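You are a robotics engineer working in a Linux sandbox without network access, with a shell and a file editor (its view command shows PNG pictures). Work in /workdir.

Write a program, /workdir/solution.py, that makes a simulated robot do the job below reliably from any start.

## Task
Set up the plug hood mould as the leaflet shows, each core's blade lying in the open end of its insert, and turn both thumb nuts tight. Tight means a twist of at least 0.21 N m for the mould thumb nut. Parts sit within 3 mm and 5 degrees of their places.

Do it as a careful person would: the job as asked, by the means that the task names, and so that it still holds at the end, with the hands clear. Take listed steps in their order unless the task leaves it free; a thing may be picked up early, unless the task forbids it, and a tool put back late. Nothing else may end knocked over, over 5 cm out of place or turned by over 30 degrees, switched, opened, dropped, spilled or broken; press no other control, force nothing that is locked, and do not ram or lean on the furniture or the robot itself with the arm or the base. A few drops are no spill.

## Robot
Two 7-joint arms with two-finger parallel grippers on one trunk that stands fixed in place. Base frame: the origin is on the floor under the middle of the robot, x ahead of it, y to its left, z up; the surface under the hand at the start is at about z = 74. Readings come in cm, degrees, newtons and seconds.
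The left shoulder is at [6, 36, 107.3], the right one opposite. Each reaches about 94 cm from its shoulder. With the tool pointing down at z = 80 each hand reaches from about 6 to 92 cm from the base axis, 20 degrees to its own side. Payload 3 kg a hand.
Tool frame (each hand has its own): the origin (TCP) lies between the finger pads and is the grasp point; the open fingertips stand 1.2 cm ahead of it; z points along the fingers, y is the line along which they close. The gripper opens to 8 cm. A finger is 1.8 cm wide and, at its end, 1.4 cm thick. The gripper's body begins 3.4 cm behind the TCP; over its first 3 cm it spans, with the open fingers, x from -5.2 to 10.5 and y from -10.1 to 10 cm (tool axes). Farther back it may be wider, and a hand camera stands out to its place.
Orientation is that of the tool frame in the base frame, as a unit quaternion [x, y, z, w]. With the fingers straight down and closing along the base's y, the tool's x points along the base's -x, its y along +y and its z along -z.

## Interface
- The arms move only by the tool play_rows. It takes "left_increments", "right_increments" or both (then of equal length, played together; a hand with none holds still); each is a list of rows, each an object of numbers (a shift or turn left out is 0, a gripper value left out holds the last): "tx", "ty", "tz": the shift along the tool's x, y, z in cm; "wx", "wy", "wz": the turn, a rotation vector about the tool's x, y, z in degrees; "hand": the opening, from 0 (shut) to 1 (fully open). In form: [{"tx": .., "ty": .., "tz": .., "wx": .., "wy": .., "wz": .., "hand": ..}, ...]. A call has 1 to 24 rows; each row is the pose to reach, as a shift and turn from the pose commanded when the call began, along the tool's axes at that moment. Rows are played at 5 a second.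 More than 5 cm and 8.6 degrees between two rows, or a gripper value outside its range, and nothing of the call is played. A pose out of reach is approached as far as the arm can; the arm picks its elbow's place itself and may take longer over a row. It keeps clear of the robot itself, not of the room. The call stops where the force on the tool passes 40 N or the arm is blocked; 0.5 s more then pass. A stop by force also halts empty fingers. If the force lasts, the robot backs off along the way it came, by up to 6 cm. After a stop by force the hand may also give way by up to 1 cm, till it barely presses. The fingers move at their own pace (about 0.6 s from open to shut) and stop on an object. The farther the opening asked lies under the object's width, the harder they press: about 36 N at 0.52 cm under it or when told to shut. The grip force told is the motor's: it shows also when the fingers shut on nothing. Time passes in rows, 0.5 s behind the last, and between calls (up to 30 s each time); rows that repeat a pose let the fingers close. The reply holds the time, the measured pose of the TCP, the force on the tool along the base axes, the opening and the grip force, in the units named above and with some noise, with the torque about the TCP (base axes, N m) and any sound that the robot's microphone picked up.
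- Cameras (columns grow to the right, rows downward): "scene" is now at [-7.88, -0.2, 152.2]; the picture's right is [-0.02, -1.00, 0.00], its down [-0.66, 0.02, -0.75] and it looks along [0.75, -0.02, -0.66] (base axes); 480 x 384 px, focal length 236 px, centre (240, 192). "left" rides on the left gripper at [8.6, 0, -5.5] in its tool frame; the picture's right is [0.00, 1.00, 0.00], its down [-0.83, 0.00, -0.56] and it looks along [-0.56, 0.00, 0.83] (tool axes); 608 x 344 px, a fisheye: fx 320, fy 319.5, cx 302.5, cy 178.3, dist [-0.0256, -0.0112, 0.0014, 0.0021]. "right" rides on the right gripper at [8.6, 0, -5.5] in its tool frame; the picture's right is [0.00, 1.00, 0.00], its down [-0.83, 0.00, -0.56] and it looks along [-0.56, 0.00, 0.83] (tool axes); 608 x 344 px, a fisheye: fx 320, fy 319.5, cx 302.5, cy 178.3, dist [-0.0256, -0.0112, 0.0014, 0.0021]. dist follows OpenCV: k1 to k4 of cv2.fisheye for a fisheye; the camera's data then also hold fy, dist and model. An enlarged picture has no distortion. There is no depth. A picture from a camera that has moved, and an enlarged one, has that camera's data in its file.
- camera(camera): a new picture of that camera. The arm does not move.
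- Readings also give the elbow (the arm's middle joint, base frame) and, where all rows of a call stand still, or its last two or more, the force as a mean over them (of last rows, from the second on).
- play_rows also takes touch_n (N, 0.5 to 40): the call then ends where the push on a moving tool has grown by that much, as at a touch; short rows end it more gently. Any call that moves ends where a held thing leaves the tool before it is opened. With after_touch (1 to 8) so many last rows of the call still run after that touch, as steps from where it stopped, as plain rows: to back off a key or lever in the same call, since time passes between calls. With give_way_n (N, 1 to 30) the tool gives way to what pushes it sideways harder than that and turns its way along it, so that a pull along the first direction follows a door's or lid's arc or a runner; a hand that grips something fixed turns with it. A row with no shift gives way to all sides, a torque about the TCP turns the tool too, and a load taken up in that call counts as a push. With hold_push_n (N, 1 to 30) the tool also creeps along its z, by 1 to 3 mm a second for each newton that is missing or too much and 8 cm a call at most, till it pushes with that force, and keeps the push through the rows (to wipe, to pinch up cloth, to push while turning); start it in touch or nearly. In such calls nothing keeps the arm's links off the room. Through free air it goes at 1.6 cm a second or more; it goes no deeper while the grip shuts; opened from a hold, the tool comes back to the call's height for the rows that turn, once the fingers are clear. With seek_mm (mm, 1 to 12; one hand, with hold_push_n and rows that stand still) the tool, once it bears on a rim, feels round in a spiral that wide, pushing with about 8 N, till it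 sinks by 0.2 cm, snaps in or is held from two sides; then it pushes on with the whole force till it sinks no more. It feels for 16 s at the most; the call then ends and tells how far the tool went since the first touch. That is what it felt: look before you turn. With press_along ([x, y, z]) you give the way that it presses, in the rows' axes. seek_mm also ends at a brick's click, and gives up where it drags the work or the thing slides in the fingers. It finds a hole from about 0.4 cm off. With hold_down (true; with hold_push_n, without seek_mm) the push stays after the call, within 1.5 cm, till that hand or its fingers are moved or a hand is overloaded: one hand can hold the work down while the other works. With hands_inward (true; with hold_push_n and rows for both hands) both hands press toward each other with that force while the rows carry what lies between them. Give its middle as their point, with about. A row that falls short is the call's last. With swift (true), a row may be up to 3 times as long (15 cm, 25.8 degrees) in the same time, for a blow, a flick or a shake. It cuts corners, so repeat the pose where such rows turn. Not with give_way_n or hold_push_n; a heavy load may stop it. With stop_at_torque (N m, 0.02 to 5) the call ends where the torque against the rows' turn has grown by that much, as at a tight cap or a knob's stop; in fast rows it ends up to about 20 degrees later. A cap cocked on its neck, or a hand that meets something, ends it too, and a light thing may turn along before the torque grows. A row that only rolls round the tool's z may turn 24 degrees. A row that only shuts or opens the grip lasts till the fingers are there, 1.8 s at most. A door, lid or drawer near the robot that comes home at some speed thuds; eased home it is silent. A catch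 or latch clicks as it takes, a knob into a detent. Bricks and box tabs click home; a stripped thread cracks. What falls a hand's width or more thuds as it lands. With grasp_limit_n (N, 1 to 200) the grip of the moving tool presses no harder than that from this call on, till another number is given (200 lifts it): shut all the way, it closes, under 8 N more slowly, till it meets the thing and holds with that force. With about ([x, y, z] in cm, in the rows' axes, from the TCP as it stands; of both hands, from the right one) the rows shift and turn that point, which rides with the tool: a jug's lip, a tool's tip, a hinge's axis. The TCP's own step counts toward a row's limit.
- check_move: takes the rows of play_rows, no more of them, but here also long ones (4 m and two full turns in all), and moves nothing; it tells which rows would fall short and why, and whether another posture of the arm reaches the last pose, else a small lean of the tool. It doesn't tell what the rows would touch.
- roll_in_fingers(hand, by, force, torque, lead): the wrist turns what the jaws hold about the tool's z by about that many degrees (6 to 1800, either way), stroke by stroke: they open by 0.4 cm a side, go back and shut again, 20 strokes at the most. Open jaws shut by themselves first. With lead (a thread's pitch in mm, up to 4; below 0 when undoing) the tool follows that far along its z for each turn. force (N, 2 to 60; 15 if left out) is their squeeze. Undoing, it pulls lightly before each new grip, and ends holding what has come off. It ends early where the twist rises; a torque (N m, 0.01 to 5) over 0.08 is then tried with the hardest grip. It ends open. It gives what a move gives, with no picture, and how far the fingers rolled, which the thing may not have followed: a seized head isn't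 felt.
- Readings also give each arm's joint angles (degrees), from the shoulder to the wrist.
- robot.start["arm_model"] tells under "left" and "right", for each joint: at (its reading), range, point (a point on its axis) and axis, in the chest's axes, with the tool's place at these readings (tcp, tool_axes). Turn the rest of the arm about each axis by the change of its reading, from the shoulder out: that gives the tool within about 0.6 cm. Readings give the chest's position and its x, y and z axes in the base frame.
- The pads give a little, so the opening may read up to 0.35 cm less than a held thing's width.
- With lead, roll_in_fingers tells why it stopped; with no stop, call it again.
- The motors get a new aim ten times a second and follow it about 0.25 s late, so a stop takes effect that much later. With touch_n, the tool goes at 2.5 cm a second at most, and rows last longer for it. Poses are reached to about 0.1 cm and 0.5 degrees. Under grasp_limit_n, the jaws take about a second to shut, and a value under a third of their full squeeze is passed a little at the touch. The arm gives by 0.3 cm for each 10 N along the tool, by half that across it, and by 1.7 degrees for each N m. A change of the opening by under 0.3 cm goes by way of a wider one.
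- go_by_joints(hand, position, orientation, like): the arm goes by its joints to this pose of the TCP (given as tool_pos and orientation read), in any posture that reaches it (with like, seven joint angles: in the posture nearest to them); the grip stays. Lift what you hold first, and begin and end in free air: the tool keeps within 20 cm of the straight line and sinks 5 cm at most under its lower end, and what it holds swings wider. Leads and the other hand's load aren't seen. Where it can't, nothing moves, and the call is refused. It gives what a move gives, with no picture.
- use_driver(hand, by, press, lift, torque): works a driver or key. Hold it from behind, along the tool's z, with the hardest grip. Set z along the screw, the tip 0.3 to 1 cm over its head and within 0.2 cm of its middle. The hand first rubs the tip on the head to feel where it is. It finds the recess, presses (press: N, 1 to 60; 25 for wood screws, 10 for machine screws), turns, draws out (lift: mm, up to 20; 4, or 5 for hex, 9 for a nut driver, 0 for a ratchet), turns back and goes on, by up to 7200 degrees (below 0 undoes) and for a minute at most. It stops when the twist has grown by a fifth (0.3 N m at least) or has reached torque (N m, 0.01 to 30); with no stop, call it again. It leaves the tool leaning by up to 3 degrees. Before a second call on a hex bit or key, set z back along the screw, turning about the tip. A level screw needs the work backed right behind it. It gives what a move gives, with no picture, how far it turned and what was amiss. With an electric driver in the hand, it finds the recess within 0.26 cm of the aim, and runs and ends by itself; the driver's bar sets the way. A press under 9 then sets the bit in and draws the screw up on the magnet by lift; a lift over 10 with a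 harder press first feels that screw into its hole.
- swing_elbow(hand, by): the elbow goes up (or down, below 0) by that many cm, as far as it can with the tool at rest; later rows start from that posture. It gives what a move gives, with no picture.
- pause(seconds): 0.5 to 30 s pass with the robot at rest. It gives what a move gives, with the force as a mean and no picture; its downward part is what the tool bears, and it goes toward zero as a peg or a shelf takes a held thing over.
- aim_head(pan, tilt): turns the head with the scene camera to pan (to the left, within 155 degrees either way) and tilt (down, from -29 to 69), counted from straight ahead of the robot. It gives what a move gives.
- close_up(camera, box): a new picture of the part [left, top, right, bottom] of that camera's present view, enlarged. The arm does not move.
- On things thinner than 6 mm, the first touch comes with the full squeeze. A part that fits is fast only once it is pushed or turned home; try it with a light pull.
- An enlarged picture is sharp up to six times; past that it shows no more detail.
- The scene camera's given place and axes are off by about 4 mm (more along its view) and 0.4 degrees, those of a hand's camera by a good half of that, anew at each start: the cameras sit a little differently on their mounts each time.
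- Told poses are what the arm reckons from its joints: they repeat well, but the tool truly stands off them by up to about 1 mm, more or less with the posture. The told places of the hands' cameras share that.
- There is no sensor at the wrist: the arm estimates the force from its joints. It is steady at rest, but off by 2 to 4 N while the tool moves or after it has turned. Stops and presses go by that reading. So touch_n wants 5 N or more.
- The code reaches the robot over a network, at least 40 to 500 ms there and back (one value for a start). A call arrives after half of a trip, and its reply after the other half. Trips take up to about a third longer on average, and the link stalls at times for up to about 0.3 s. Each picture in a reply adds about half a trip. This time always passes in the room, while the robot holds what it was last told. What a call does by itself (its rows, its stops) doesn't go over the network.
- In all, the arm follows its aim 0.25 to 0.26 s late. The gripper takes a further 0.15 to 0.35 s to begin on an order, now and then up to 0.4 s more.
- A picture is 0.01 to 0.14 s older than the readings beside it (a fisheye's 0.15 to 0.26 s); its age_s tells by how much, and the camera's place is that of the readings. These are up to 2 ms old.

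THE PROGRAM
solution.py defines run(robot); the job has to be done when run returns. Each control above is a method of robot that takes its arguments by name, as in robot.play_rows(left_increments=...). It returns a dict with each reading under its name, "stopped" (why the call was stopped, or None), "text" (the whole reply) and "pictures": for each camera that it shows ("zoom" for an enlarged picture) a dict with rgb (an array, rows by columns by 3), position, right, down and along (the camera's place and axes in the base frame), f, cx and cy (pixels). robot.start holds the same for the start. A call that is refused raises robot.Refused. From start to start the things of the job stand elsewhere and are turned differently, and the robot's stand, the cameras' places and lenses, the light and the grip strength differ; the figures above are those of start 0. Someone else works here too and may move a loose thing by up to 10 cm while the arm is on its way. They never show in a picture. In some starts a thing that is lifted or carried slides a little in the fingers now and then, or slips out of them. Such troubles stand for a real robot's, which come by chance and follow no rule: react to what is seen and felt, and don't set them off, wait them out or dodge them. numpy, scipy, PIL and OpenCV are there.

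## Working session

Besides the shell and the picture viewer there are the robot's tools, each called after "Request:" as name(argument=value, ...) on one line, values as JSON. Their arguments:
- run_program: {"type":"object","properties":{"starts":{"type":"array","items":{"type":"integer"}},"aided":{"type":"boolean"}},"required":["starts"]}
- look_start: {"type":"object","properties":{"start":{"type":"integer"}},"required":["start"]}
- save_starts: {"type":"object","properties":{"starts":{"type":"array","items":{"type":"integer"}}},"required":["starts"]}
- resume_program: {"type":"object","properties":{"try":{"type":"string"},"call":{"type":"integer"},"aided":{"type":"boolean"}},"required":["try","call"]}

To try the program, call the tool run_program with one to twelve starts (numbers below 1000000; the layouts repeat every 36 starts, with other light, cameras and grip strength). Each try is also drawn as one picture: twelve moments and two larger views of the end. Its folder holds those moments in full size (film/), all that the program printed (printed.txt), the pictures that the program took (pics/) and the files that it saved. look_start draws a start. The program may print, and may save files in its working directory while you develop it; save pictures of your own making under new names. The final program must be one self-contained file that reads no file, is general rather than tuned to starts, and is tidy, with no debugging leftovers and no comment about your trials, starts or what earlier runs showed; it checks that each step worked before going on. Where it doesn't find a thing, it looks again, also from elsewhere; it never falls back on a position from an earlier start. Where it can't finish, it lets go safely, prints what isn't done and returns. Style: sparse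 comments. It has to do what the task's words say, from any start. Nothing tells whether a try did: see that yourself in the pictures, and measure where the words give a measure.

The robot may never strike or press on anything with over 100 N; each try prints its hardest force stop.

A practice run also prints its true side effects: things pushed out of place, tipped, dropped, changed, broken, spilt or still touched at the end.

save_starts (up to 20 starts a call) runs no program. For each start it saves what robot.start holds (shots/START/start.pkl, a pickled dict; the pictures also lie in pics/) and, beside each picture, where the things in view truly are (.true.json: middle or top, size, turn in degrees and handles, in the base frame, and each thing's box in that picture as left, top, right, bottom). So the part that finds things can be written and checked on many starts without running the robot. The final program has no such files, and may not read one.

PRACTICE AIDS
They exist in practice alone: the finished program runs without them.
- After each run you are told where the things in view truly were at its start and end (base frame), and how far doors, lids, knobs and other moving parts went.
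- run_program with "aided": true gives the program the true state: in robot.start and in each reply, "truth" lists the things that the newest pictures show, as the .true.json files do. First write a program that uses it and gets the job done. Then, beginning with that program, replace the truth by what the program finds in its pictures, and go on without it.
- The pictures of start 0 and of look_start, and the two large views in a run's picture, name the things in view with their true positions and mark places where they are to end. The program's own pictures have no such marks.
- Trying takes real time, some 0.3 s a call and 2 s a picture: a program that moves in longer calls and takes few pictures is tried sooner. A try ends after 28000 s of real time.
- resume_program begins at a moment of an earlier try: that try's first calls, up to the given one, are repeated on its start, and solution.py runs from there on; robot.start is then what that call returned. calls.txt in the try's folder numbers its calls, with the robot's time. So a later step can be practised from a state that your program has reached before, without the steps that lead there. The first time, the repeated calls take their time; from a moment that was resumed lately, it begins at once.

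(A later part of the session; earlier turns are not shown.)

Request:
run_program(starts=[246,247,248,249,250,251,252,253,254,255,256,257], aided=true)

```text
start 246: the program ran to its end; ended at 1483 s after 535 calls; force stops 0; side effects: none; picture: runs/032_start246/film.png
truly, at the start (base frame, cm): brass cavity insert middle [58.2, 16.9, 75.0], turned -90.0 degrees; wide core pin middle [67.8, -21.5, 75.6], turned 53.0 degrees; copper cavity insert middle [65.5, 25.2, 75.0], turned -77.0 degrees; slim core pin middle [52.4, 1.7, 75.6], turned -70.0 degrees; copper cavity insert middle [53.3, 10.0, 75.0], turned -87.0 degrees; slim core pin middle [52.0, -6.7, 75.6], turned -65.0 degrees; brass cavity insert middle [67.4, 14.8, 75.0], turned -84.0 degrees; wide core pin middle [54.0, -12.9, 75.6], turned -92.0 degrees; guide pin middle [79.4, 26.0, 76.1], turned 15.0 degrees; guide pin middle [79.2, -10.5, 76.1], turned 99.0 degrees; mould top plate middle [71.7, -1.8, 74.8], turned -91.0 degrees; sprue bush middle [80.9, 2.6, 75.2], turned 0.0 degrees; mould thumb nut middle [80.7, 12.4, 74.8], turned -77.0 degrees; mould thumb nut middle [53.5, -26.9, 74.8], turned 91.0 degrees; mould bolster middle [63.0, -1.0, 77.6], turned -90.0 degrees; nylon spacer middle [60.0, -33.9, 78.3], turned -90.0 degrees
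truly, at the end (base frame, cm): brass cavity insert middle [64.3, -6.3, 76.4], turned -90.0 degrees; wide core pin middle [62.1, 4.5, 77.0], turned -90.0 degrees; copper cavity insert middle [64.2, -2.7, 76.4], turned -90.0 degrees; slim core pin middle [62.2, -2.7, 77.0], turned -90.0 degrees; copper cavity insert middle [64.2, 0.9, 76.4], turned -90.0 degrees; slim core pin middle [62.1, 0.9, 77.0], turned -90.0 degrees; brass cavity insert middle [64.2, 4.5, 76.4], turned -90.0 degrees; wide core pin middle [62.1, -6.4, 77.0], turned -90.0 degrees; guide pin middle [64.2, -9.2, 77.5], turned 15.0 degrees; guide pin middle [64.2, 7.2, 77.5], turned 99.0 degrees; mould top plate middle [64.1, -1.0, 78.2], turned -90.0 degrees; sprue bush middle [64.1, -1.0, 79.2], turned 0.0 degrees; mould thumb nut middle [64.2, 9.8, 79.8], turned -101.0 degrees; mould thumb nut middle [64.3, -11.8, 79.8], turned 21.0 degrees; nylon spacer middle [60.0, -39.5, 78.3], turned -90.0 degrees; nylon spacer middle [60.0, -33.9, 78.3], turned -90.0 degrees
#535 The mould is set up and both thumb nuts are tight.
#535 END calls 535 cpu 193 real 2458

start 247: the program ran to its end; ended at 1729 s after 685 calls; force stops 0; side effects: none; picture: runs/032_start247/film.png
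truly, at the start (base frame, cm): brass cavity insert middle [53.8, 20.6, 75.0], turned -116.0 degrees; wide core pin middle [53.9, -7.7, 75.6], turned 113.0 degrees; copper cavity insert middle [68.3, 22.9, 75.0], turned -123.0 degrees; slim core pin middle [54.4, -16.8, 75.6], turned -94.0 degrees; copper cavity insert middle [48.7, 5.6, 75.0], turned -70.0 degrees; slim core pin middle [82.0, -12.2, 75.6], turned -25.0 degrees; brass cavity insert middle [60.0, 18.3, 75.0], turned -93.0 degrees; wide core pin middle [63.6, -21.8, 75.6], turned -66.0 degrees; guide pin middle [78.8, 28.3, 76.1], turned 38.0 degrees; guide pin middle [42.6, 8.0, 76.1], turned 67.0 degrees; mould top plate middle [75.3, -1.0, 74.8], turned -88.0 degrees; sprue bush middle [41.2, -8.9, 75.2], turned -17.0 degrees; mould thumb nut middle [81.7, 5.7, 74.8], turned -92.0 degrees; mould thumb nut middle [71.7, -26.7, 74.8], turned -89.0 degrees; guide rod middle [72.5, -33.9, 84.2], turned -90.0 degrees; press iron middle [80.0, -36.7, 87.8], turned -90.0 degrees
truly, at the end (base frame, cm): brass cavity insert middle [64.2, 4.4, 76.4], turned -90.0 degrees; wide core pin middle [62.1, -6.4, 77.0], turned -90.0 degrees; copper cavity insert middle [64.3, 0.9, 76.4], turned -90.0 degrees; slim core pin middle [62.1, -2.8, 77.0], turned -89.0 degrees; copper cavity insert middle [64.3, -2.8, 76.4], turned -89.0 degrees; slim core pin middle [62.1, 0.8, 77.0], turned -90.0 degrees; brass cavity insert middle [64.2, -6.3, 76.4], turned -90.0 degrees; wide core pin middle [62.1, 4.5, 77.0], turned -90.0 degrees; guide pin middle [64.2, 7.2, 77.5], turned 117.0 degrees; guide pin middle [64.2, -9.2, 77.5], turned 67.0 degrees; mould top plate middle [64.2, -1.1, 78.2], turned -90.0 degrees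; sprue bush middle [64.2, -1.0, 79.2], turned -17.0 degrees; mould thumb nut middle [64.2, 9.8, 79.8], turned -143.0 degrees; mould thumb nut middle [64.3, -11.8, 79.8], turned -89.0 degrees; nylon spacer middle [60.0, -39.5, 78.3], turned -90.0 degrees; nylon spacer middle [60.0, -33.9, 78.3], turned -90.0 degrees
#309 guide pin: the guide pin is not where it was seen
#365 guide pin: the guide pin is not where it was seen
#595 thumb nut: the thumb nut is not where it was seen
#685 The mould is set up and both thumb nuts are tight.
#685 END calls 685 cpu 420 real 3102

start 248: the program ran to its end; ended at 1433 s after 630 calls; force stops 0; side effects: none; picture: runs/032_start248/film.png
truly, at the start (base frame, cm): brass cavity insert middle [58.2, 25.4, 75.0], turned -125.0 degrees; wide core pin middle [59.2, -20.1, 75.6], turned -44.0 degrees; copper cavity insert middle [67.5, 25.6, 75.0], turned -104.0 degrees; slim core pin middle [48.0, -13.2, 75.6], turned 170.0 degrees; copper cavity insert middle [51.7, 5.7, 75.0], turned -118.0 degrees; slim core pin middle [54.3, -13.7, 75.6], turned 60.0 degrees; brass cavity insert middle [67.0, 16.0, 75.0], turned -70.0 degrees; wide core pin middle [43.1, -4.5, 75.6], turned 94.0 degrees; guide pin middle [81.8, 26.3, 76.1], turned -98.0 degrees; guide pin middle [70.1, 8.7, 76.1], turned 67.0 degrees; mould top plate middle [75.0, -1.0, 74.8], turned -90.0 degrees; sprue bush middle [83.5, -5.8, 75.2], turned -85.0 degrees; mould thumb nut middle [81.6, -0.3, 74.8], turned -104.0 degrees; mould thumb nut middle [53.9, -4.2, 74.8], turned -116.0 degrees; guide rod middle [72.5, -33.9, 84.2], turned -90.0 degrees; press iron middle [80.0, -36.7, 87.8], turned -90.0 degrees
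truly, at the end (base frame, cm): brass cavity insert middle [64.2, -6.4, 76.4], turned -90.0 degrees; wide core pin middle [62.1, 4.5, 77.0], turned -90.0 degrees; copper cavity insert middle [64.2, -2.8, 76.4], turned -89.0 degrees; slim core pin middle [62.1, -2.8, 77.0], turned -90.0 degrees; copper cavity insert middle [64.2, 0.9, 76.4], turned -90.0 degrees; slim core pin middle [62.1, 0.8, 77.0], turned -90.0 degrees; brass cavity insert middle [64.2, 4.4, 76.4], turned -90.0 degrees; wide core pin middle [62.1, -6.4, 77.0], turned -90.0 degrees; guide pin middle [64.2, -9.2, 77.5], turned -12.0 degrees; guide pin middle [64.2, 7.2, 77.5], turned 144.0 degrees; mould top plate middle [64.2, -1.0, 78.2], turned -90.0 degrees; sprue bush middle [64.2, -1.0, 79.2], turned -86.0 degrees; mould thumb nut middle [64.2, -11.8, 79.8], turned -180.0 degrees; mould thumb nut middle [64.2, 9.8, 79.8], turned -100.0 degrees; nylon spacer middle [60.0, -39.5, 78.3], turned -90.0 degrees; nylon spacer middle [60.0, -33.9, 78.3], turned -90.0 degrees
#265 guide pin: the guide pin is not where it was seen
#334 guide pin: the guide pin is not where it was seen
#630 The mould is set up and both thumb nuts are tight.
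#630 END calls 630 cpu 303 real 2498

start 249: the program ran to its end; ended at 3213 s after 1528 calls; force stops 0; side effects: none; picture: runs/032_start249/film.png
truly, at the start (base frame, cm): brass cavity insert middle [53.0, 14.3, 75.0], turned -124.0 degrees; wide core pin middle [57.6, 5.0, 75.6], turned 128.0 degrees; copper cavity insert middle [69.6, 18.5, 75.0], turned -66.0 degrees; slim core pin middle [59.3, -43.1, 75.6], turned 176.0 degrees; copper cavity insert middle [51.1, 1.0, 75.0], turned 155.0 degrees; slim core pin middle [47.2, -8.0, 75.6], turned 20.0 degrees; brass cavity insert middle [67.3, 11.6, 75.0], turned -52.0 degrees; wide core pin middle [64.3, -32.8, 75.6], turned -101.0 degrees; guide pin middle [88.2, 21.6, 76.1], turned 56.0 degrees; guide pin middle [88.3, -9.4, 76.1], turned 149.0 degrees; mould top plate middle [58.1, -16.8, 74.8], turned 90.0 degrees; sprue bush middle [80.8, -15.0, 75.2], turned -114.0 degrees; mould thumb nut middle [77.0, 0.4, 74.8], turned 117.0 degrees; mould thumb nut middle [65.4, -25.0, 74.8], turned -57.0 degrees; nylon spacer middle [65.0, -38.9, 78.3], turned -90.0 degrees; return spring middle [71.0, -38.9, 79.0], turned -90.0 degrees
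truly, at the end (base frame, cm): brass cavity insert middle [69.3, -11.4, 76.4], turned -90.0 degrees; wide core pin middle [67.2, -11.4, 77.0], turned -90.0 degrees; copper cavity insert middle [69.3, -7.8, 76.4], turned -90.0 degrees; slim core pin middle [67.2, -4.2, 77.0], turned -90.0 degrees; copper cavity insert middle [69.3, -4.2, 76.4], turned -90.0 degrees; slim core pin middle [67.2, -7.8, 77.0], turned -90.0 degrees; brass cavity insert middle [69.3, -0.6, 76.4], turned -90.0 degrees; wide core pin middle [67.2, -0.6, 77.0], turned -90.0 degrees; guide pin middle [69.3, -14.2, 77.5], turned -34.0 degrees; guide pin middle [69.3, 2.2, 77.5], turned -137.0 degrees; mould top plate middle [69.4, -6.0, 78.6], turned 90.0 degrees; sprue bush middle [49.9, -8.0, 75.2], turned -91.0 degrees; mould thumb nut middle [50.1, 0.1, 74.8], turned 118.0 degrees; mould thumb nut middle [65.4, -25.0, 74.8], turned -57.0 degrees; nylon spacer middle [65.0, -44.5, 78.3], turned -90.0 degrees; nylon spacer middle [65.0, -38.9, 78.3], turned -90.0 degrees
#370 top plate: no top plate is within reach
#453 sprue bush: the sprue bush is not where it was seen
#478 sprue bush: the sprue bush is not in the fingers
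#642 sprue bush: the sprue bush does not go in
#788 sprue bush: the sprue bush does not go in
#934 sprue bush: the sprue bush does not go in
#1080 sprue bush: the sprue bush does not go in
#1226 sprue bush: the sprue bush does not go in
#1372 sprue bush: the sprue bush does not go in
#1518 sprue bush: the sprue bush does not go in
#1528 Not done: sprue bush, thumb nut, thumb nut
#1528 END calls 1528 cpu 356 real 5156

start 250: the program ran to its end; ended at 1858 s after 696 calls; force stops 0; side effects: none; picture: runs/032_start250/film.png
truly, at the start (base frame, cm): brass cavity insert middle [44.2, 8.5, 75.0], turned 71.0 degrees; wide core pin middle [45.6, -39.9, 75.6], turned 150.0 degrees; copper cavity insert middle [67.1, 19.6, 75.0], turned -90.0 degrees; slim core pin middle [62.3, -24.0, 75.6], turned 26.0 degrees; copper cavity insert middle [54.1, 8.9, 75.0], turned -91.0 degrees; slim core pin middle [52.9, -4.9, 75.6], turned -23.0 degrees; brass cavity insert middle [66.1, 12.5, 75.0], turned -121.0 degrees; wide core pin middle [38.4, -24.2, 75.6], turned 61.0 degrees; guide pin middle [55.0, -13.3, 76.1], turned -112.0 degrees; guide pin middle [78.0, 1.2, 76.1], turned -133.0 degrees; mould top plate middle [72.1, -6.6, 74.8], turned -87.0 degrees; sprue bush middle [82.1, -11.7, 75.2], turned 126.0 degrees; mould thumb nut middle [83.2, 5.2, 74.8], turned -175.0 degrees; mould thumb nut middle [69.6, -27.7, 74.8], turned 15.0 degrees; nylon spacer middle [60.0, -38.9, 78.3], turned -90.0 degrees; guide rod middle [72.5, -38.9, 84.2], turned -90.0 degrees
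truly, at the end (base frame, cm): brass cavity insert middle [64.3, -0.5, 76.4], turned -90.0 degrees; wide core pin middle [62.2, -11.4, 77.0], turned -90.0 degrees; copper cavity insert middle [64.3, -7.7, 76.4], turned -90.0 degrees; slim core pin middle [62.2, -4.2, 77.0], turned -90.0 degrees; copper cavity insert middle [64.3, -4.2, 76.4], turned -90.0 degrees; slim core pin middle [62.2, -7.8, 77.0], turned -90.0 degrees; brass cavity insert middle [64.3, -11.4, 76.4], turned -90.0 degrees; wide core pin middle [62.2, -0.5, 77.0], turned -90.0 degrees; guide pin middle [64.3, -14.1, 77.5], turned 173.0 degrees; guide pin middle [68.3, 0.2, 74.6], turned -180.0 degrees; mould top plate middle [72.1, -6.6, 74.8], turned -87.0 degrees; sprue bush middle [82.1, -11.7, 75.2], turned 126.0 degrees; mould thumb nut middle [83.2, 5.2, 74.8], turned -175.0 degrees; mould thumb nut middle [69.6, -27.7, 74.8], turned 15.0 degrees; nylon spacer middle [60.0, -44.5, 78.3], turned -90.0 degrees; nylon spacer middle [60.0, -38.9, 78.3], turned -90.0 degrees
#335 guide pin: no guide pin is within reach
#353 guide pin: the guide pin is not where it was seen
#382 guide pin: no guide pin is within reach
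#457 guide pin: no guide pin is in sight
#495 guide pin: no guide pin is within reach
#512 guide pin: the guide pin is not where it was seen
#551 guide pin: no guide pin is within reach
#613 guide pin: the guide pin is not where it was seen
#694 guide pin: no guide pin is in sight
#696 Not done: guide pin, top plate, sprue bush, thumb nut, thumb nut
#696 END calls 696 cpu 465 real 2845

start 251: the program ran to its end; ended at 1948 s after 670 calls; force stops 0; side effects: none; picture: runs/032_start251/film.png
truly, at the start (base frame, cm): brass cavity insert middle [49.7, 4.8, 75.0], turned -80.0 degrees; wide core pin middle [59.9, -8.6, 75.6], turned 29.0 degrees; copper cavity insert middle [69.9, 15.9, 75.0], turned -117.0 degrees; slim core pin middle [59.8, -26.5, 75.6], turned 102.0 degrees; copper cavity insert middle [51.9, -2.6, 75.0], turned -79.0 degrees; slim core pin middle [69.8, -23.1, 75.6], turned 70.0 degrees; brass cavity insert middle [72.5, 10.3, 75.0], turned -94.0 degrees; wide core pin middle [93.5, -33.5, 75.6], turned 95.0 degrees; guide pin middle [54.4, -10.3, 76.1], turned 180.0 degrees; guide pin middle [60.0, 17.4, 76.1], turned -102.0 degrees; mould top plate middle [83.2, -4.5, 74.8], turned 95.0 degrees; sprue bush middle [84.0, -33.4, 75.2], turned -4.0 degrees; mould thumb nut middle [80.4, 25.6, 74.8], turned -77.0 degrees; mould thumb nut middle [58.7, 4.4, 74.8], turned -96.0 degrees; guide rod middle [77.5, -38.9, 84.2], turned -90.0 degrees; nylon spacer middle [65.0, -38.9, 78.3], turned -90.0 degrees
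truly, at the end (base frame, cm): brass cavity insert middle [69.3, -11.4, 76.4], turned -90.0 degrees; wide core pin middle [67.2, -11.3, 77.0], turned -90.0 degrees; copper cavity insert middle [69.3, -7.8, 76.4], turned -90.0 degrees; slim core pin middle [67.2, -4.2, 77.0], turned -90.0 degrees; copper cavity insert middle [69.3, -4.2, 76.4], turned -90.0 degrees; slim core pin middle [67.2, -7.8, 77.0], turned -90.0 degrees; brass cavity insert middle [69.3, -0.6, 76.4], turned -90.0 degrees; wide core pin middle [67.2, -0.5, 77.0], turned -90.0 degrees; guide pin middle [69.3, -14.1, 77.5], turned -57.0 degrees; guide pin middle [69.3, 2.3, 77.5], turned 62.0 degrees; mould top plate middle [69.3, -5.9, 78.2], turned 90.0 degrees; sprue bush middle [69.3, -5.9, 79.2], turned 29.0 degrees; mould thumb nut middle [69.3, 4.8, 79.8], turned -148.0 degrees; mould thumb nut middle [69.3, -16.8, 79.8], turned 73.0 degrees; nylon spacer middle [65.0, -44.5, 78.3], turned -90.0 degrees; nylon spacer middle [65.0, -38.9, 78.3], turned -90.0 degrees
#670 The mould is set up and both thumb nuts are tight.
#670 END calls 670 cpu 581 real 3393

start 252: the program ran to its end; ended at 1511 s after 629 calls; force stops 0; side effects: none; picture: runs/032_start252/film.png
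truly, at the start (base frame, cm): brass cavity insert middle [52.1, 13.1, 75.0], turned 157.0 degrees; wide core pin middle [58.8, -2.1, 75.6], turned 3.0 degrees; copper cavity insert middle [57.6, 7.9, 75.0], turned -95.0 degrees; slim core pin middle [54.9, -3.2, 75.6], turned 177.0 degrees; copper cavity insert middle [50.4, 5.0, 75.0], turned -80.0 degrees; slim core pin middle [55.3, -19.5, 75.6], turned -109.0 degrees; brass cavity insert middle [68.3, 19.3, 75.0], turned -88.0 degrees; wide core pin middle [86.9, -12.5, 75.6], turned -19.0 degrees; guide pin middle [93.6, 23.4, 76.1], turned -84.0 degrees; mould top plate middle [77.5, -3.6, 74.8], turned -88.0 degrees; sprue bush middle [54.7, -9.5, 75.2], turned -174.0 degrees; mould thumb nut middle [85.0, 31.2, 74.8], turned -171.0 degrees; mould thumb nut middle [62.3, -20.6, 74.8], turned -65.0 degrees; nylon spacer middle [65.0, -33.9, 78.3], turned -90.0 degrees; mould bolster middle [68.0, -1.0, 77.6], turned -90.0 degrees; return spring middle [71.0, -33.9, 79.0], turned -90.0 degrees
truly, at the end (base frame, cm): brass cavity insert middle [69.3, -6.3, 76.4], turned -89.0 degrees; wide core pin middle [67.1, -6.4, 77.0], turned -90.0 degrees; copper cavity insert middle [69.2, 0.9, 76.4], turned -89.0 degrees; slim core pin middle [67.1, 0.9, 77.0], turned -89.0 degrees; copper cavity insert middle [69.2, -2.7, 76.4], turned -90.0 degrees; slim core pin middle [67.1, -2.8, 77.0], turned -90.0 degrees; brass cavity insert middle [69.2, 4.5, 76.4], turned -90.0 degrees; wide core pin middle [67.1, 4.4, 77.0], turned -90.0 degrees; guide pin middle [69.2, 7.2, 77.5], turned 169.0 degrees; mould top plate middle [69.1, -1.0, 78.2], turned -90.0 degrees; sprue bush middle [69.1, -1.1, 79.2], turned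 -175.0 degrees; mould thumb nut middle [69.1, 9.9, 79.8], turned 145.0 degrees; mould thumb nut middle [69.3, -11.7, 79.8], turned -94.0 degrees; nylon spacer middle [65.0, -39.5, 78.3], turned -90.0 degrees; nylon spacer middle [65.0, -33.9, 78.3], turned -90.0 degrees; new press base middle [67.0, -59.5, 85.5], turned -90.0 degrees
#217 wide core: the wide core is not where it was seen
#629 The mould is set up and both thumb nuts are tight.
#629 END calls 629 cpu 315 real 2711

start 253: the program ran to its end; ended at 1731 s after 684 calls; force stops 0; side effects: none; picture: runs/032_start253/film.png
truly, at the start (base frame, cm): brass cavity insert middle [58.0, 25.6, 75.0], turned -99.0 degrees; wide core pin middle [83.2, -26.6, 75.6], turned 70.0 degrees; copper cavity insert middle [65.5, 21.8, 75.0], turned -88.0 degrees; slim core pin middle [47.0, -14.9, 75.6], turned 169.0 degrees; copper cavity insert middle [54.7, 14.6, 75.0], turned -94.0 degrees; slim core pin middle [49.9, 3.4, 75.6], turned 19.0 degrees; brass cavity insert middle [67.1, 16.8, 75.0], turned -72.0 degrees; wide core pin middle [83.4, -14.0, 75.6], turned 25.0 degrees; guide pin middle [50.3, -2.5, 76.1], turned 77.0 degrees; guide pin middle [70.6, 3.0, 76.1], turned -107.0 degrees; mould top plate middle [76.3, -1.5, 74.8], turned -91.0 degrees; sprue bush middle [66.3, -18.9, 75.2], turned 163.0 degrees; mould thumb nut middle [84.2, 9.4, 74.8], turned -110.0 degrees; mould thumb nut middle [84.2, -0.3, 74.8], turned -165.0 degrees; guide rod middle [72.5, -33.9, 84.2], turned -90.0 degrees; nylon spacer middle [60.0, -33.9, 78.3], turned -90.0 degrees
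truly, at the end (base frame, cm): brass cavity insert middle [64.3, 4.4, 76.4], turned -90.0 degrees; wide core pin middle [62.2, -6.4, 77.0], turned -90.0 degrees; copper cavity insert middle [64.3, 0.8, 76.4], turned -90.0 degrees; slim core pin middle [62.2, -2.8, 77.0], turned -90.0 degrees; copper cavity insert middle [64.3, -2.8, 76.4], turned -90.0 degrees; slim core pin middle [62.2, 0.8, 77.0], turned -90.0 degrees; brass cavity insert middle [64.3, -6.4, 76.4], turned -90.0 degrees; wide core pin middle [62.2, 4.4, 77.0], turned -90.0 degrees; guide pin middle [64.3, -9.2, 77.5], turned 34.0 degrees; guide pin middle [64.3, 7.2, 77.5], turned -10.0 degrees; mould top plate middle [64.4, -1.1, 78.2], turned -90.0 degrees; sprue bush middle [64.3, -1.1, 79.2], turned 164.0 degrees; mould thumb nut middle [64.3, -11.8, 79.8], turned -152.0 degrees; mould thumb nut middle [64.3, 9.8, 79.8], turned -100.0 degrees; nylon spacer middle [60.0, -39.5, 78.3], turned -90.0 degrees; nylon spacer middle [60.0, -33.9, 78.3], turned -90.0 degrees
#684 The mould is set up and both thumb nuts are tight.
#684 END calls 684 cpu 329 real 2794

start 254: the program ran to its end; ended at 2700 s after 777 calls; force stops 0; side effects: none; picture: runs/032_start254/film.png
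truly, at the start (base frame, cm): brass cavity insert middle [69.2, 14.6, 75.0], turned -75.0 degrees; wide core pin middle [49.3, 2.6, 75.6], turned 159.0 degrees; copper cavity insert middle [62.0, 16.6, 75.0], turned -85.0 degrees; slim core pin middle [83.1, -22.7, 75.6], turned -35.0 degrees; copper cavity insert middle [55.5, 5.2, 75.0], turned -88.0 degrees; slim core pin middle [46.6, -13.6, 75.6], turned -127.0 degrees; brass cavity insert middle [68.5, 6.9, 75.0], turned -72.0 degrees; wide core pin middle [47.2, -24.1, 75.6], turned -169.0 degrees; guide pin middle [79.3, 15.4, 76.1], turned 105.0 degrees; guide pin middle [81.8, -7.7, 76.1], turned 152.0 degrees; mould top plate middle [74.3, -10.6, 74.8], turned -99.0 degrees; sprue bush middle [67.8, -27.7, 75.2], turned 67.0 degrees; mould thumb nut middle [84.0, -2.1, 74.8], turned 73.0 degrees; mould thumb nut middle [51.4, -31.7, 74.8], turned 149.0 degrees; nylon spacer middle [60.0, -43.9, 78.3], turned -90.0 degrees; guide rod middle [72.5, -43.9, 84.2], turned -90.0 degrees
truly, at the end (base frame, cm): brass cavity insert middle [64.3, -5.6, 76.4], turned -90.0 degrees; wide core pin middle [62.2, -5.6, 77.0], turned -89.0 degrees; copper cavity insert middle [64.3, -12.8, 76.4], turned -90.0 degrees; slim core pin middle [79.8, -19.8, 74.8], turned -115.0 degrees; copper cavity insert middle [64.3, -9.2, 76.4], turned -90.0 degrees; slim core pin middle [62.2, -12.8, 77.0], turned -90.0 degrees; brass cavity insert middle [64.3, -16.4, 76.4], turned -90.0 degrees; wide core pin middle [62.2, -16.4, 77.0], turned -90.0 degrees; guide pin middle [79.3, 15.4, 76.1], turned 105.0 degrees; guide pin middle [81.8, -7.7, 76.1], turned 152.0 degrees; mould top plate middle [74.3, -10.6, 74.8], turned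 -100.0 degrees; sprue bush middle [67.8, -27.7, 75.2], turned 67.0 degrees; mould thumb nut middle [84.0, -2.1, 74.8], turned 73.0 degrees; mould thumb nut middle [51.4, -31.7, 74.8], turned 149.0 degrees; nylon spacer middle [60.0, -49.5, 78.3], turned -90.0 degrees; nylon spacer middle [60.0, -43.9, 78.3], turned -90.0 degrees
#36 brass insert: the fingers met something on the way to the brass insert
#276 slim core: the slim core is not where it was seen
#334 slim core: no slim core is in sight
#421 slim core: the slim core is not where it was seen
#481 slim core: no slim core is in sight
#562 slim core: no slim core is in sight
#579 slim core: the slim core is not where it was seen
#642 slim core: no slim core is in sight
#712 slim core: no slim core is in sight
#773 slim core: the slim core is not where it was seen
#777 Not done: slim core, guide pin, guide pin, top plate, sprue bush, thumb nut, thumb nut
#777 END calls 777 cpu 894 real 4012

start 255: the program ran to its end; ended at 1470 s after 601 calls; force stops 0; side effects: none; picture: runs/032_start255/film.png
truly, at the start (base frame, cm): brass cavity insert middle [61.3, 22.0, 75.0], turned -53.0 degrees; wide core pin middle [55.6, 7.1, 75.6], turned -129.0 degrees; copper cavity insert middle [74.9, 26.0, 75.0], turned -94.0 degrees; slim core pin middle [52.4, -0.9, 75.6], turned -12.0 degrees; copper cavity insert middle [57.8, 16.4, 75.0], turned -80.0 degrees; slim core pin middle [57.8, -10.9, 75.6], turned -42.0 degrees; brass cavity insert middle [71.0, 19.1, 75.0], turned 83.0 degrees; wide core pin middle [47.4, -8.1, 75.6], turned 108.0 degrees; guide pin middle [75.3, 14.6, 76.1], turned -51.0 degrees; guide pin middle [75.4, 5.4, 76.1], turned -9.0 degrees; mould top plate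 middle [81.1, 0.3, 74.8], turned -94.0 degrees; sprue bush middle [70.4, -21.9, 75.2], turned -101.0 degrees; mould thumb nut middle [89.0, 11.1, 74.8], turned -106.0 degrees; mould thumb nut middle [76.3, -23.3, 74.8], turned -134.0 degrees; nylon spacer middle [65.0, -33.9, 78.3], turned -90.0 degrees; return spring middle [71.0, -33.9, 79.0], turned -90.0 degrees
truly, at the end (base frame, cm): brass cavity insert middle [69.2, -6.4, 76.4], turned -90.0 degrees; wide core pin middle [67.2, -6.4, 77.0], turned -90.0 degrees; copper cavity insert middle [69.3, -2.8, 76.4], turned -90.0 degrees; slim core pin middle [67.1, -2.8, 77.0], turned -90.0 degrees; copper cavity insert middle [69.3, 0.8, 76.4], turned -90.0 degrees; slim core pin middle [67.1, 0.8, 77.0], turned -90.0 degrees; brass cavity insert middle [69.3, 4.4, 76.4], turned -90.0 degrees; wide core pin middle [67.2, 4.4, 77.0], turned -90.0 degrees; guide pin middle [69.2, -9.2, 77.5], turned -142.0 degrees; guide pin middle [69.3, 7.2, 77.5], turned 34.0 degrees; mould top plate middle [69.3, -1.0, 78.2], turned -90.0 degrees; sprue bush middle [69.3, -1.0, 79.2], turned -102.0 degrees; mould thumb nut middle [69.3, 9.8, 79.8], turned -62.0 degrees; mould thumb nut middle [69.3, -11.8, 79.8], turned -159.0 degrees; nylon spacer middle [65.0, -39.5, 78.3], turned -90.0 degrees; nylon spacer middle [65.0, -33.9, 78.3], turned -90.0 degrees
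#78 brass insert: the brass insert is not in the fingers
#332 guide pin: the guide pin is not where it was seen
#522 thumb nut: stopped in row 5 (left hand): the held thing left the tool; the commanded pose 
#601 The mould is set up and both thumb nuts are tight.
#601 END calls 601 cpu 372 real 2767

start 256: the program ran to its end; ended at 1825 s after 792 calls; force stops 0; side effects: none; picture: runs/032_start256/film.png
truly, at the start (base frame, cm): brass cavity insert middle [47.8, 22.4, 75.0], turned -98.0 degrees; wide core pin middle [47.7, -6.2, 75.6], turned -83.0 degrees; copper cavity insert middle [61.4, 26.5, 75.0], turned -97.0 degrees; slim core pin middle [60.7, -18.1, 75.6], turned 93.0 degrees; copper cavity insert middle [47.4, 9.6, 75.0], turned -60.0 degrees; slim core pin middle [72.1, -17.1, 75.6], turned -179.0 degrees; brass cavity insert middle [63.8, 19.9, 75.0], turned -66.0 degrees; wide core pin middle [52.5, -13.3, 75.6], turned 105.0 degrees; guide pin middle [74.2, 31.0, 76.1], turned 103.0 degrees; guide pin middle [55.1, 15.7, 76.1], turned 27.0 degrees; mould top plate middle [72.8, 1.4, 74.8], turned -86.0 degrees; sprue bush middle [42.9, -12.0, 75.2], turned -156.0 degrees; mould thumb nut middle [78.9, 7.5, 74.8], turned -3.0 degrees; mould thumb nut middle [81.5, 2.2, 74.8], turned 111.0 degrees; mould bolster middle [63.0, -1.0, 77.6], turned -90.0 degrees; nylon spacer middle [60.0, -33.9, 78.3], turned -90.0 degrees
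truly, at the end (base frame, cm): brass cavity insert middle [64.4, 4.4, 76.4], turned -90.0 degrees; wide core pin middle [62.2, -6.4, 77.0], turned -90.0 degrees; copper cavity insert middle [64.4, -2.8, 76.4], turned -90.0 degrees; slim core pin middle [62.3, 0.8, 77.0], turned -90.0 degrees; copper cavity insert middle [64.4, 0.9, 76.4], turned -90.0 degrees; slim core pin middle [62.3, -2.7, 77.0], turned -90.0 degrees; brass cavity insert middle [64.3, -6.3, 76.4], turned -90.0 degrees; wide core pin middle [62.3, 4.4, 77.0], turned -90.0 degrees; guide pin middle [64.3, -9.1, 77.5], turned 13.0 degrees; guide pin middle [64.3, 7.3, 77.5], turned 168.0 degrees; mould top plate middle [64.3, -0.9, 78.2], turned -90.0 degrees; sprue bush middle [64.3, -0.8, 79.2], turned 45.0 degrees; mould thumb nut middle [64.3, 9.8, 79.8], turned -84.0 degrees; mould thumb nut middle [64.3, -11.8, 79.8], turned 65.0 degrees; nylon spacer middle [60.0, -39.5, 78.3], turned -90.0 degrees; nylon spacer middle [60.0, -33.9, 78.3], turned -90.0 degrees
#346 guide pin: stopped in row 1 (left hand): the held thing left the tool; the commanded pose 
#792 The mould is set up and both thumb nuts are tight.
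#792 END calls 792 cpu 224 real 2911

start 257: the program ran to its end; ended at 2367 s after 780 calls; force stops 0; side effects: none; picture: runs/032_start257/film.png
truly, at the start (base frame, cm): brass cavity insert middle [49.8, 7.5, 75.0], turned -110.0 degrees; wide core pin middle [51.5, -20.9, 75.6], turned -8.0 degrees; copper cavity insert middle [64.5, 15.3, 75.0], turned -67.0 degrees; slim core pin middle [45.2, -9.4, 75.6], turned 159.0 degrees; copper cavity insert middle [49.7, -1.2, 75.0], turned -88.0 degrees; slim core pin middle [55.5, -28.7, 75.6], turned -161.0 degrees; brass cavity insert middle [60.8, 6.9, 75.0], turned -85.0 degrees; wide core pin middle [35.0, -21.0, 75.6], turned 123.0 degrees; guide pin middle [50.2, 3.1, 76.1], turned -41.0 degrees; guide pin middle [65.4, 6.2, 76.1], turned -47.0 degrees; mould top plate middle [76.1, -10.7, 74.8], turned -94.0 degrees; sprue bush middle [47.5, -28.1, 75.2], turned -124.0 degrees; mould thumb nut middle [84.3, -3.5, 74.8], turned -1.0 degrees; mould thumb nut middle [52.4, -10.7, 74.8], turned -165.0 degrees; mould bolster middle [63.0, -11.0, 77.6], turned -90.0 degrees; nylon spacer middle [60.0, -43.9, 78.3], turned -90.0 degrees
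truly, at the end (base frame, cm): brass cavity insert middle [64.3, -16.4, 76.4], turned -90.0 degrees; wide core pin middle [62.2, -16.4, 77.0], turned -90.0 degrees; copper cavity insert middle [64.3, -9.2, 76.4], turned -90.0 degrees; slim core pin middle [54.1, -11.7, 77.2], turned -146.0 degrees; copper cavity insert middle [64.3, -12.8, 76.4], turned -89.0 degrees; slim core pin middle [62.2, -12.8, 77.0], turned -89.0 degrees; brass cavity insert middle [64.3, -5.6, 76.4], turned -90.0 degrees; wide core pin middle [62.2, -5.6, 77.0], turned -90.0 degrees; guide pin middle [50.2, 3.1, 76.1], turned -41.0 degrees; guide pin middle [65.4, 6.2, 76.1], turned -47.0 degrees; mould top plate middle [76.1, -10.7, 74.8], turned -94.0 degrees; sprue bush middle [47.5, -28.1, 75.2], turned -124.0 degrees; mould thumb nut middle [84.3, -3.5, 74.8], turned -1.0 degrees; mould thumb nut middle [52.4, -10.7, 74.8], turned -165.0 degrees; nylon spacer middle [60.0, -49.5, 78.3], turned -90.0 degrees; nylon spacer middle [60.0, -43.9, 78.3], turned -90.0 degrees
#326 slim core: the slim core is not where it was seen
#345 slim core: the slim core is not where it was seen
#379 slim core: no slim core is in sight
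#397 slim core: the slim core is not where it was seen
#416 slim core: the slim core is not where it was seen
#491 slim core: the slim core is not where it was seen
#516 slim core: the slim core is not where it was seen
#585 slim core: no slim core is in sight
#603 slim core: the slim core is not where it was seen
#676 slim core: the slim core is not where it was seen
#700 slim core: the slim core is not where it was seen
#775 slim core: the slim core is not where it was seen
#780 Not done: slim core, guide pin, guide pin, top plate, sprue bush, thumb nut, thumb nut
#780 END calls 780 cpu 854 real 3646
```

```bash
cd /workdir && ls runs | tail -30 && wc -l src/*.py && cat tools/build.sh && cat tools/tr.sh
```

```text
027_start231
027_start232
027_start233
028_start231
029_start233
030_start233
031_start234
031_start235
031_start236
031_start237
031_start238
031_start239
031_start240
031_start241
031_start242
031_start243
031_start244
031_start245
032_start246
032_start247
032_start248
032_start249
032_start250
032_start251
032_start252
032_start253
032_start254
032_start255
032_start256
032_start257
    90 src/a_head.py
   229 src/b_shape.py
   253 src/c_vision.py
   156 src/d_find.py
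   217 src/e_arm.py
   415 src/f_plan.py
   324 src/g_job.py
   284 src/h_run.py
   162 src/z_dev.py
  2130 total
#!/bin/bash
# build.sh            -> clean solution.py (note(...) statements stripped)
# build.sh dev [state.pkl]  -> with logging; optional saved state to resume from
cd /workdir && python3 - "$@" <<'P'
import sys,glob,ast,re
src=''.join(open(f).read() for f in sorted(glob.glob('src/[a-y]_*.py')))
if len(sys.argv)>1:
    st=sys.argv[2] if len(sys.argv)>2 else None
    if st:
        import pickle,os,numpy as np
        D=pickle.load(open(st,'rb')); S=pickle.load(open(os.path.dirname(st)+'/log.pkl','rb'))[0]; S.pop('truth',None)
        for q in S['pictures'].values(): q['rgb']=np.zeros(q['rgb'].shape[:2]+(0,),np.uint8)
        D['start']=S
    src+='RESUME=%r\nRESUME_CALL=%d\n'%(pickle.dumps(D) if st else None,int(re.findall(r'state_(\d+)',st)[0]) if st else 0)+open('src/z_dev.py').read()
else:
    drop=set()
    for n in ast.walk(ast.parse(src)):
        if isinstance(n,ast.Expr) and isinstance(n.value,ast.Call) and getattr(n.value.func,'id','')=='note': drop|=set(range(n.lineno,n.end_lineno+1))
    src='\n'.join(l for i,l in enumerate(src.split('\n'),1) if i not in drop).rstrip()+'\n'
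compile(src,'solution.py','exec'); open('solution.py','w').write(src); print(len(src.split('\n')),'lines')
P
#!/bin/bash
# tr.sh RUN from to [pattern] [width]
awk -v a=$2 -v b=$3 '{s=$1; gsub(/[#.]/,"",s); if (s+0>=a && s+0<=b) print}' /workdir/runs/$1/trace.txt | grep -E "${4:-.}" | sed -e 's/the force on the tool changed by as much as was asked.*/TOUCH/' -e 's/ v[0-9]*_[0-9]*_[a-z]*.jpg//' | cut -c1-${5:-220}
```

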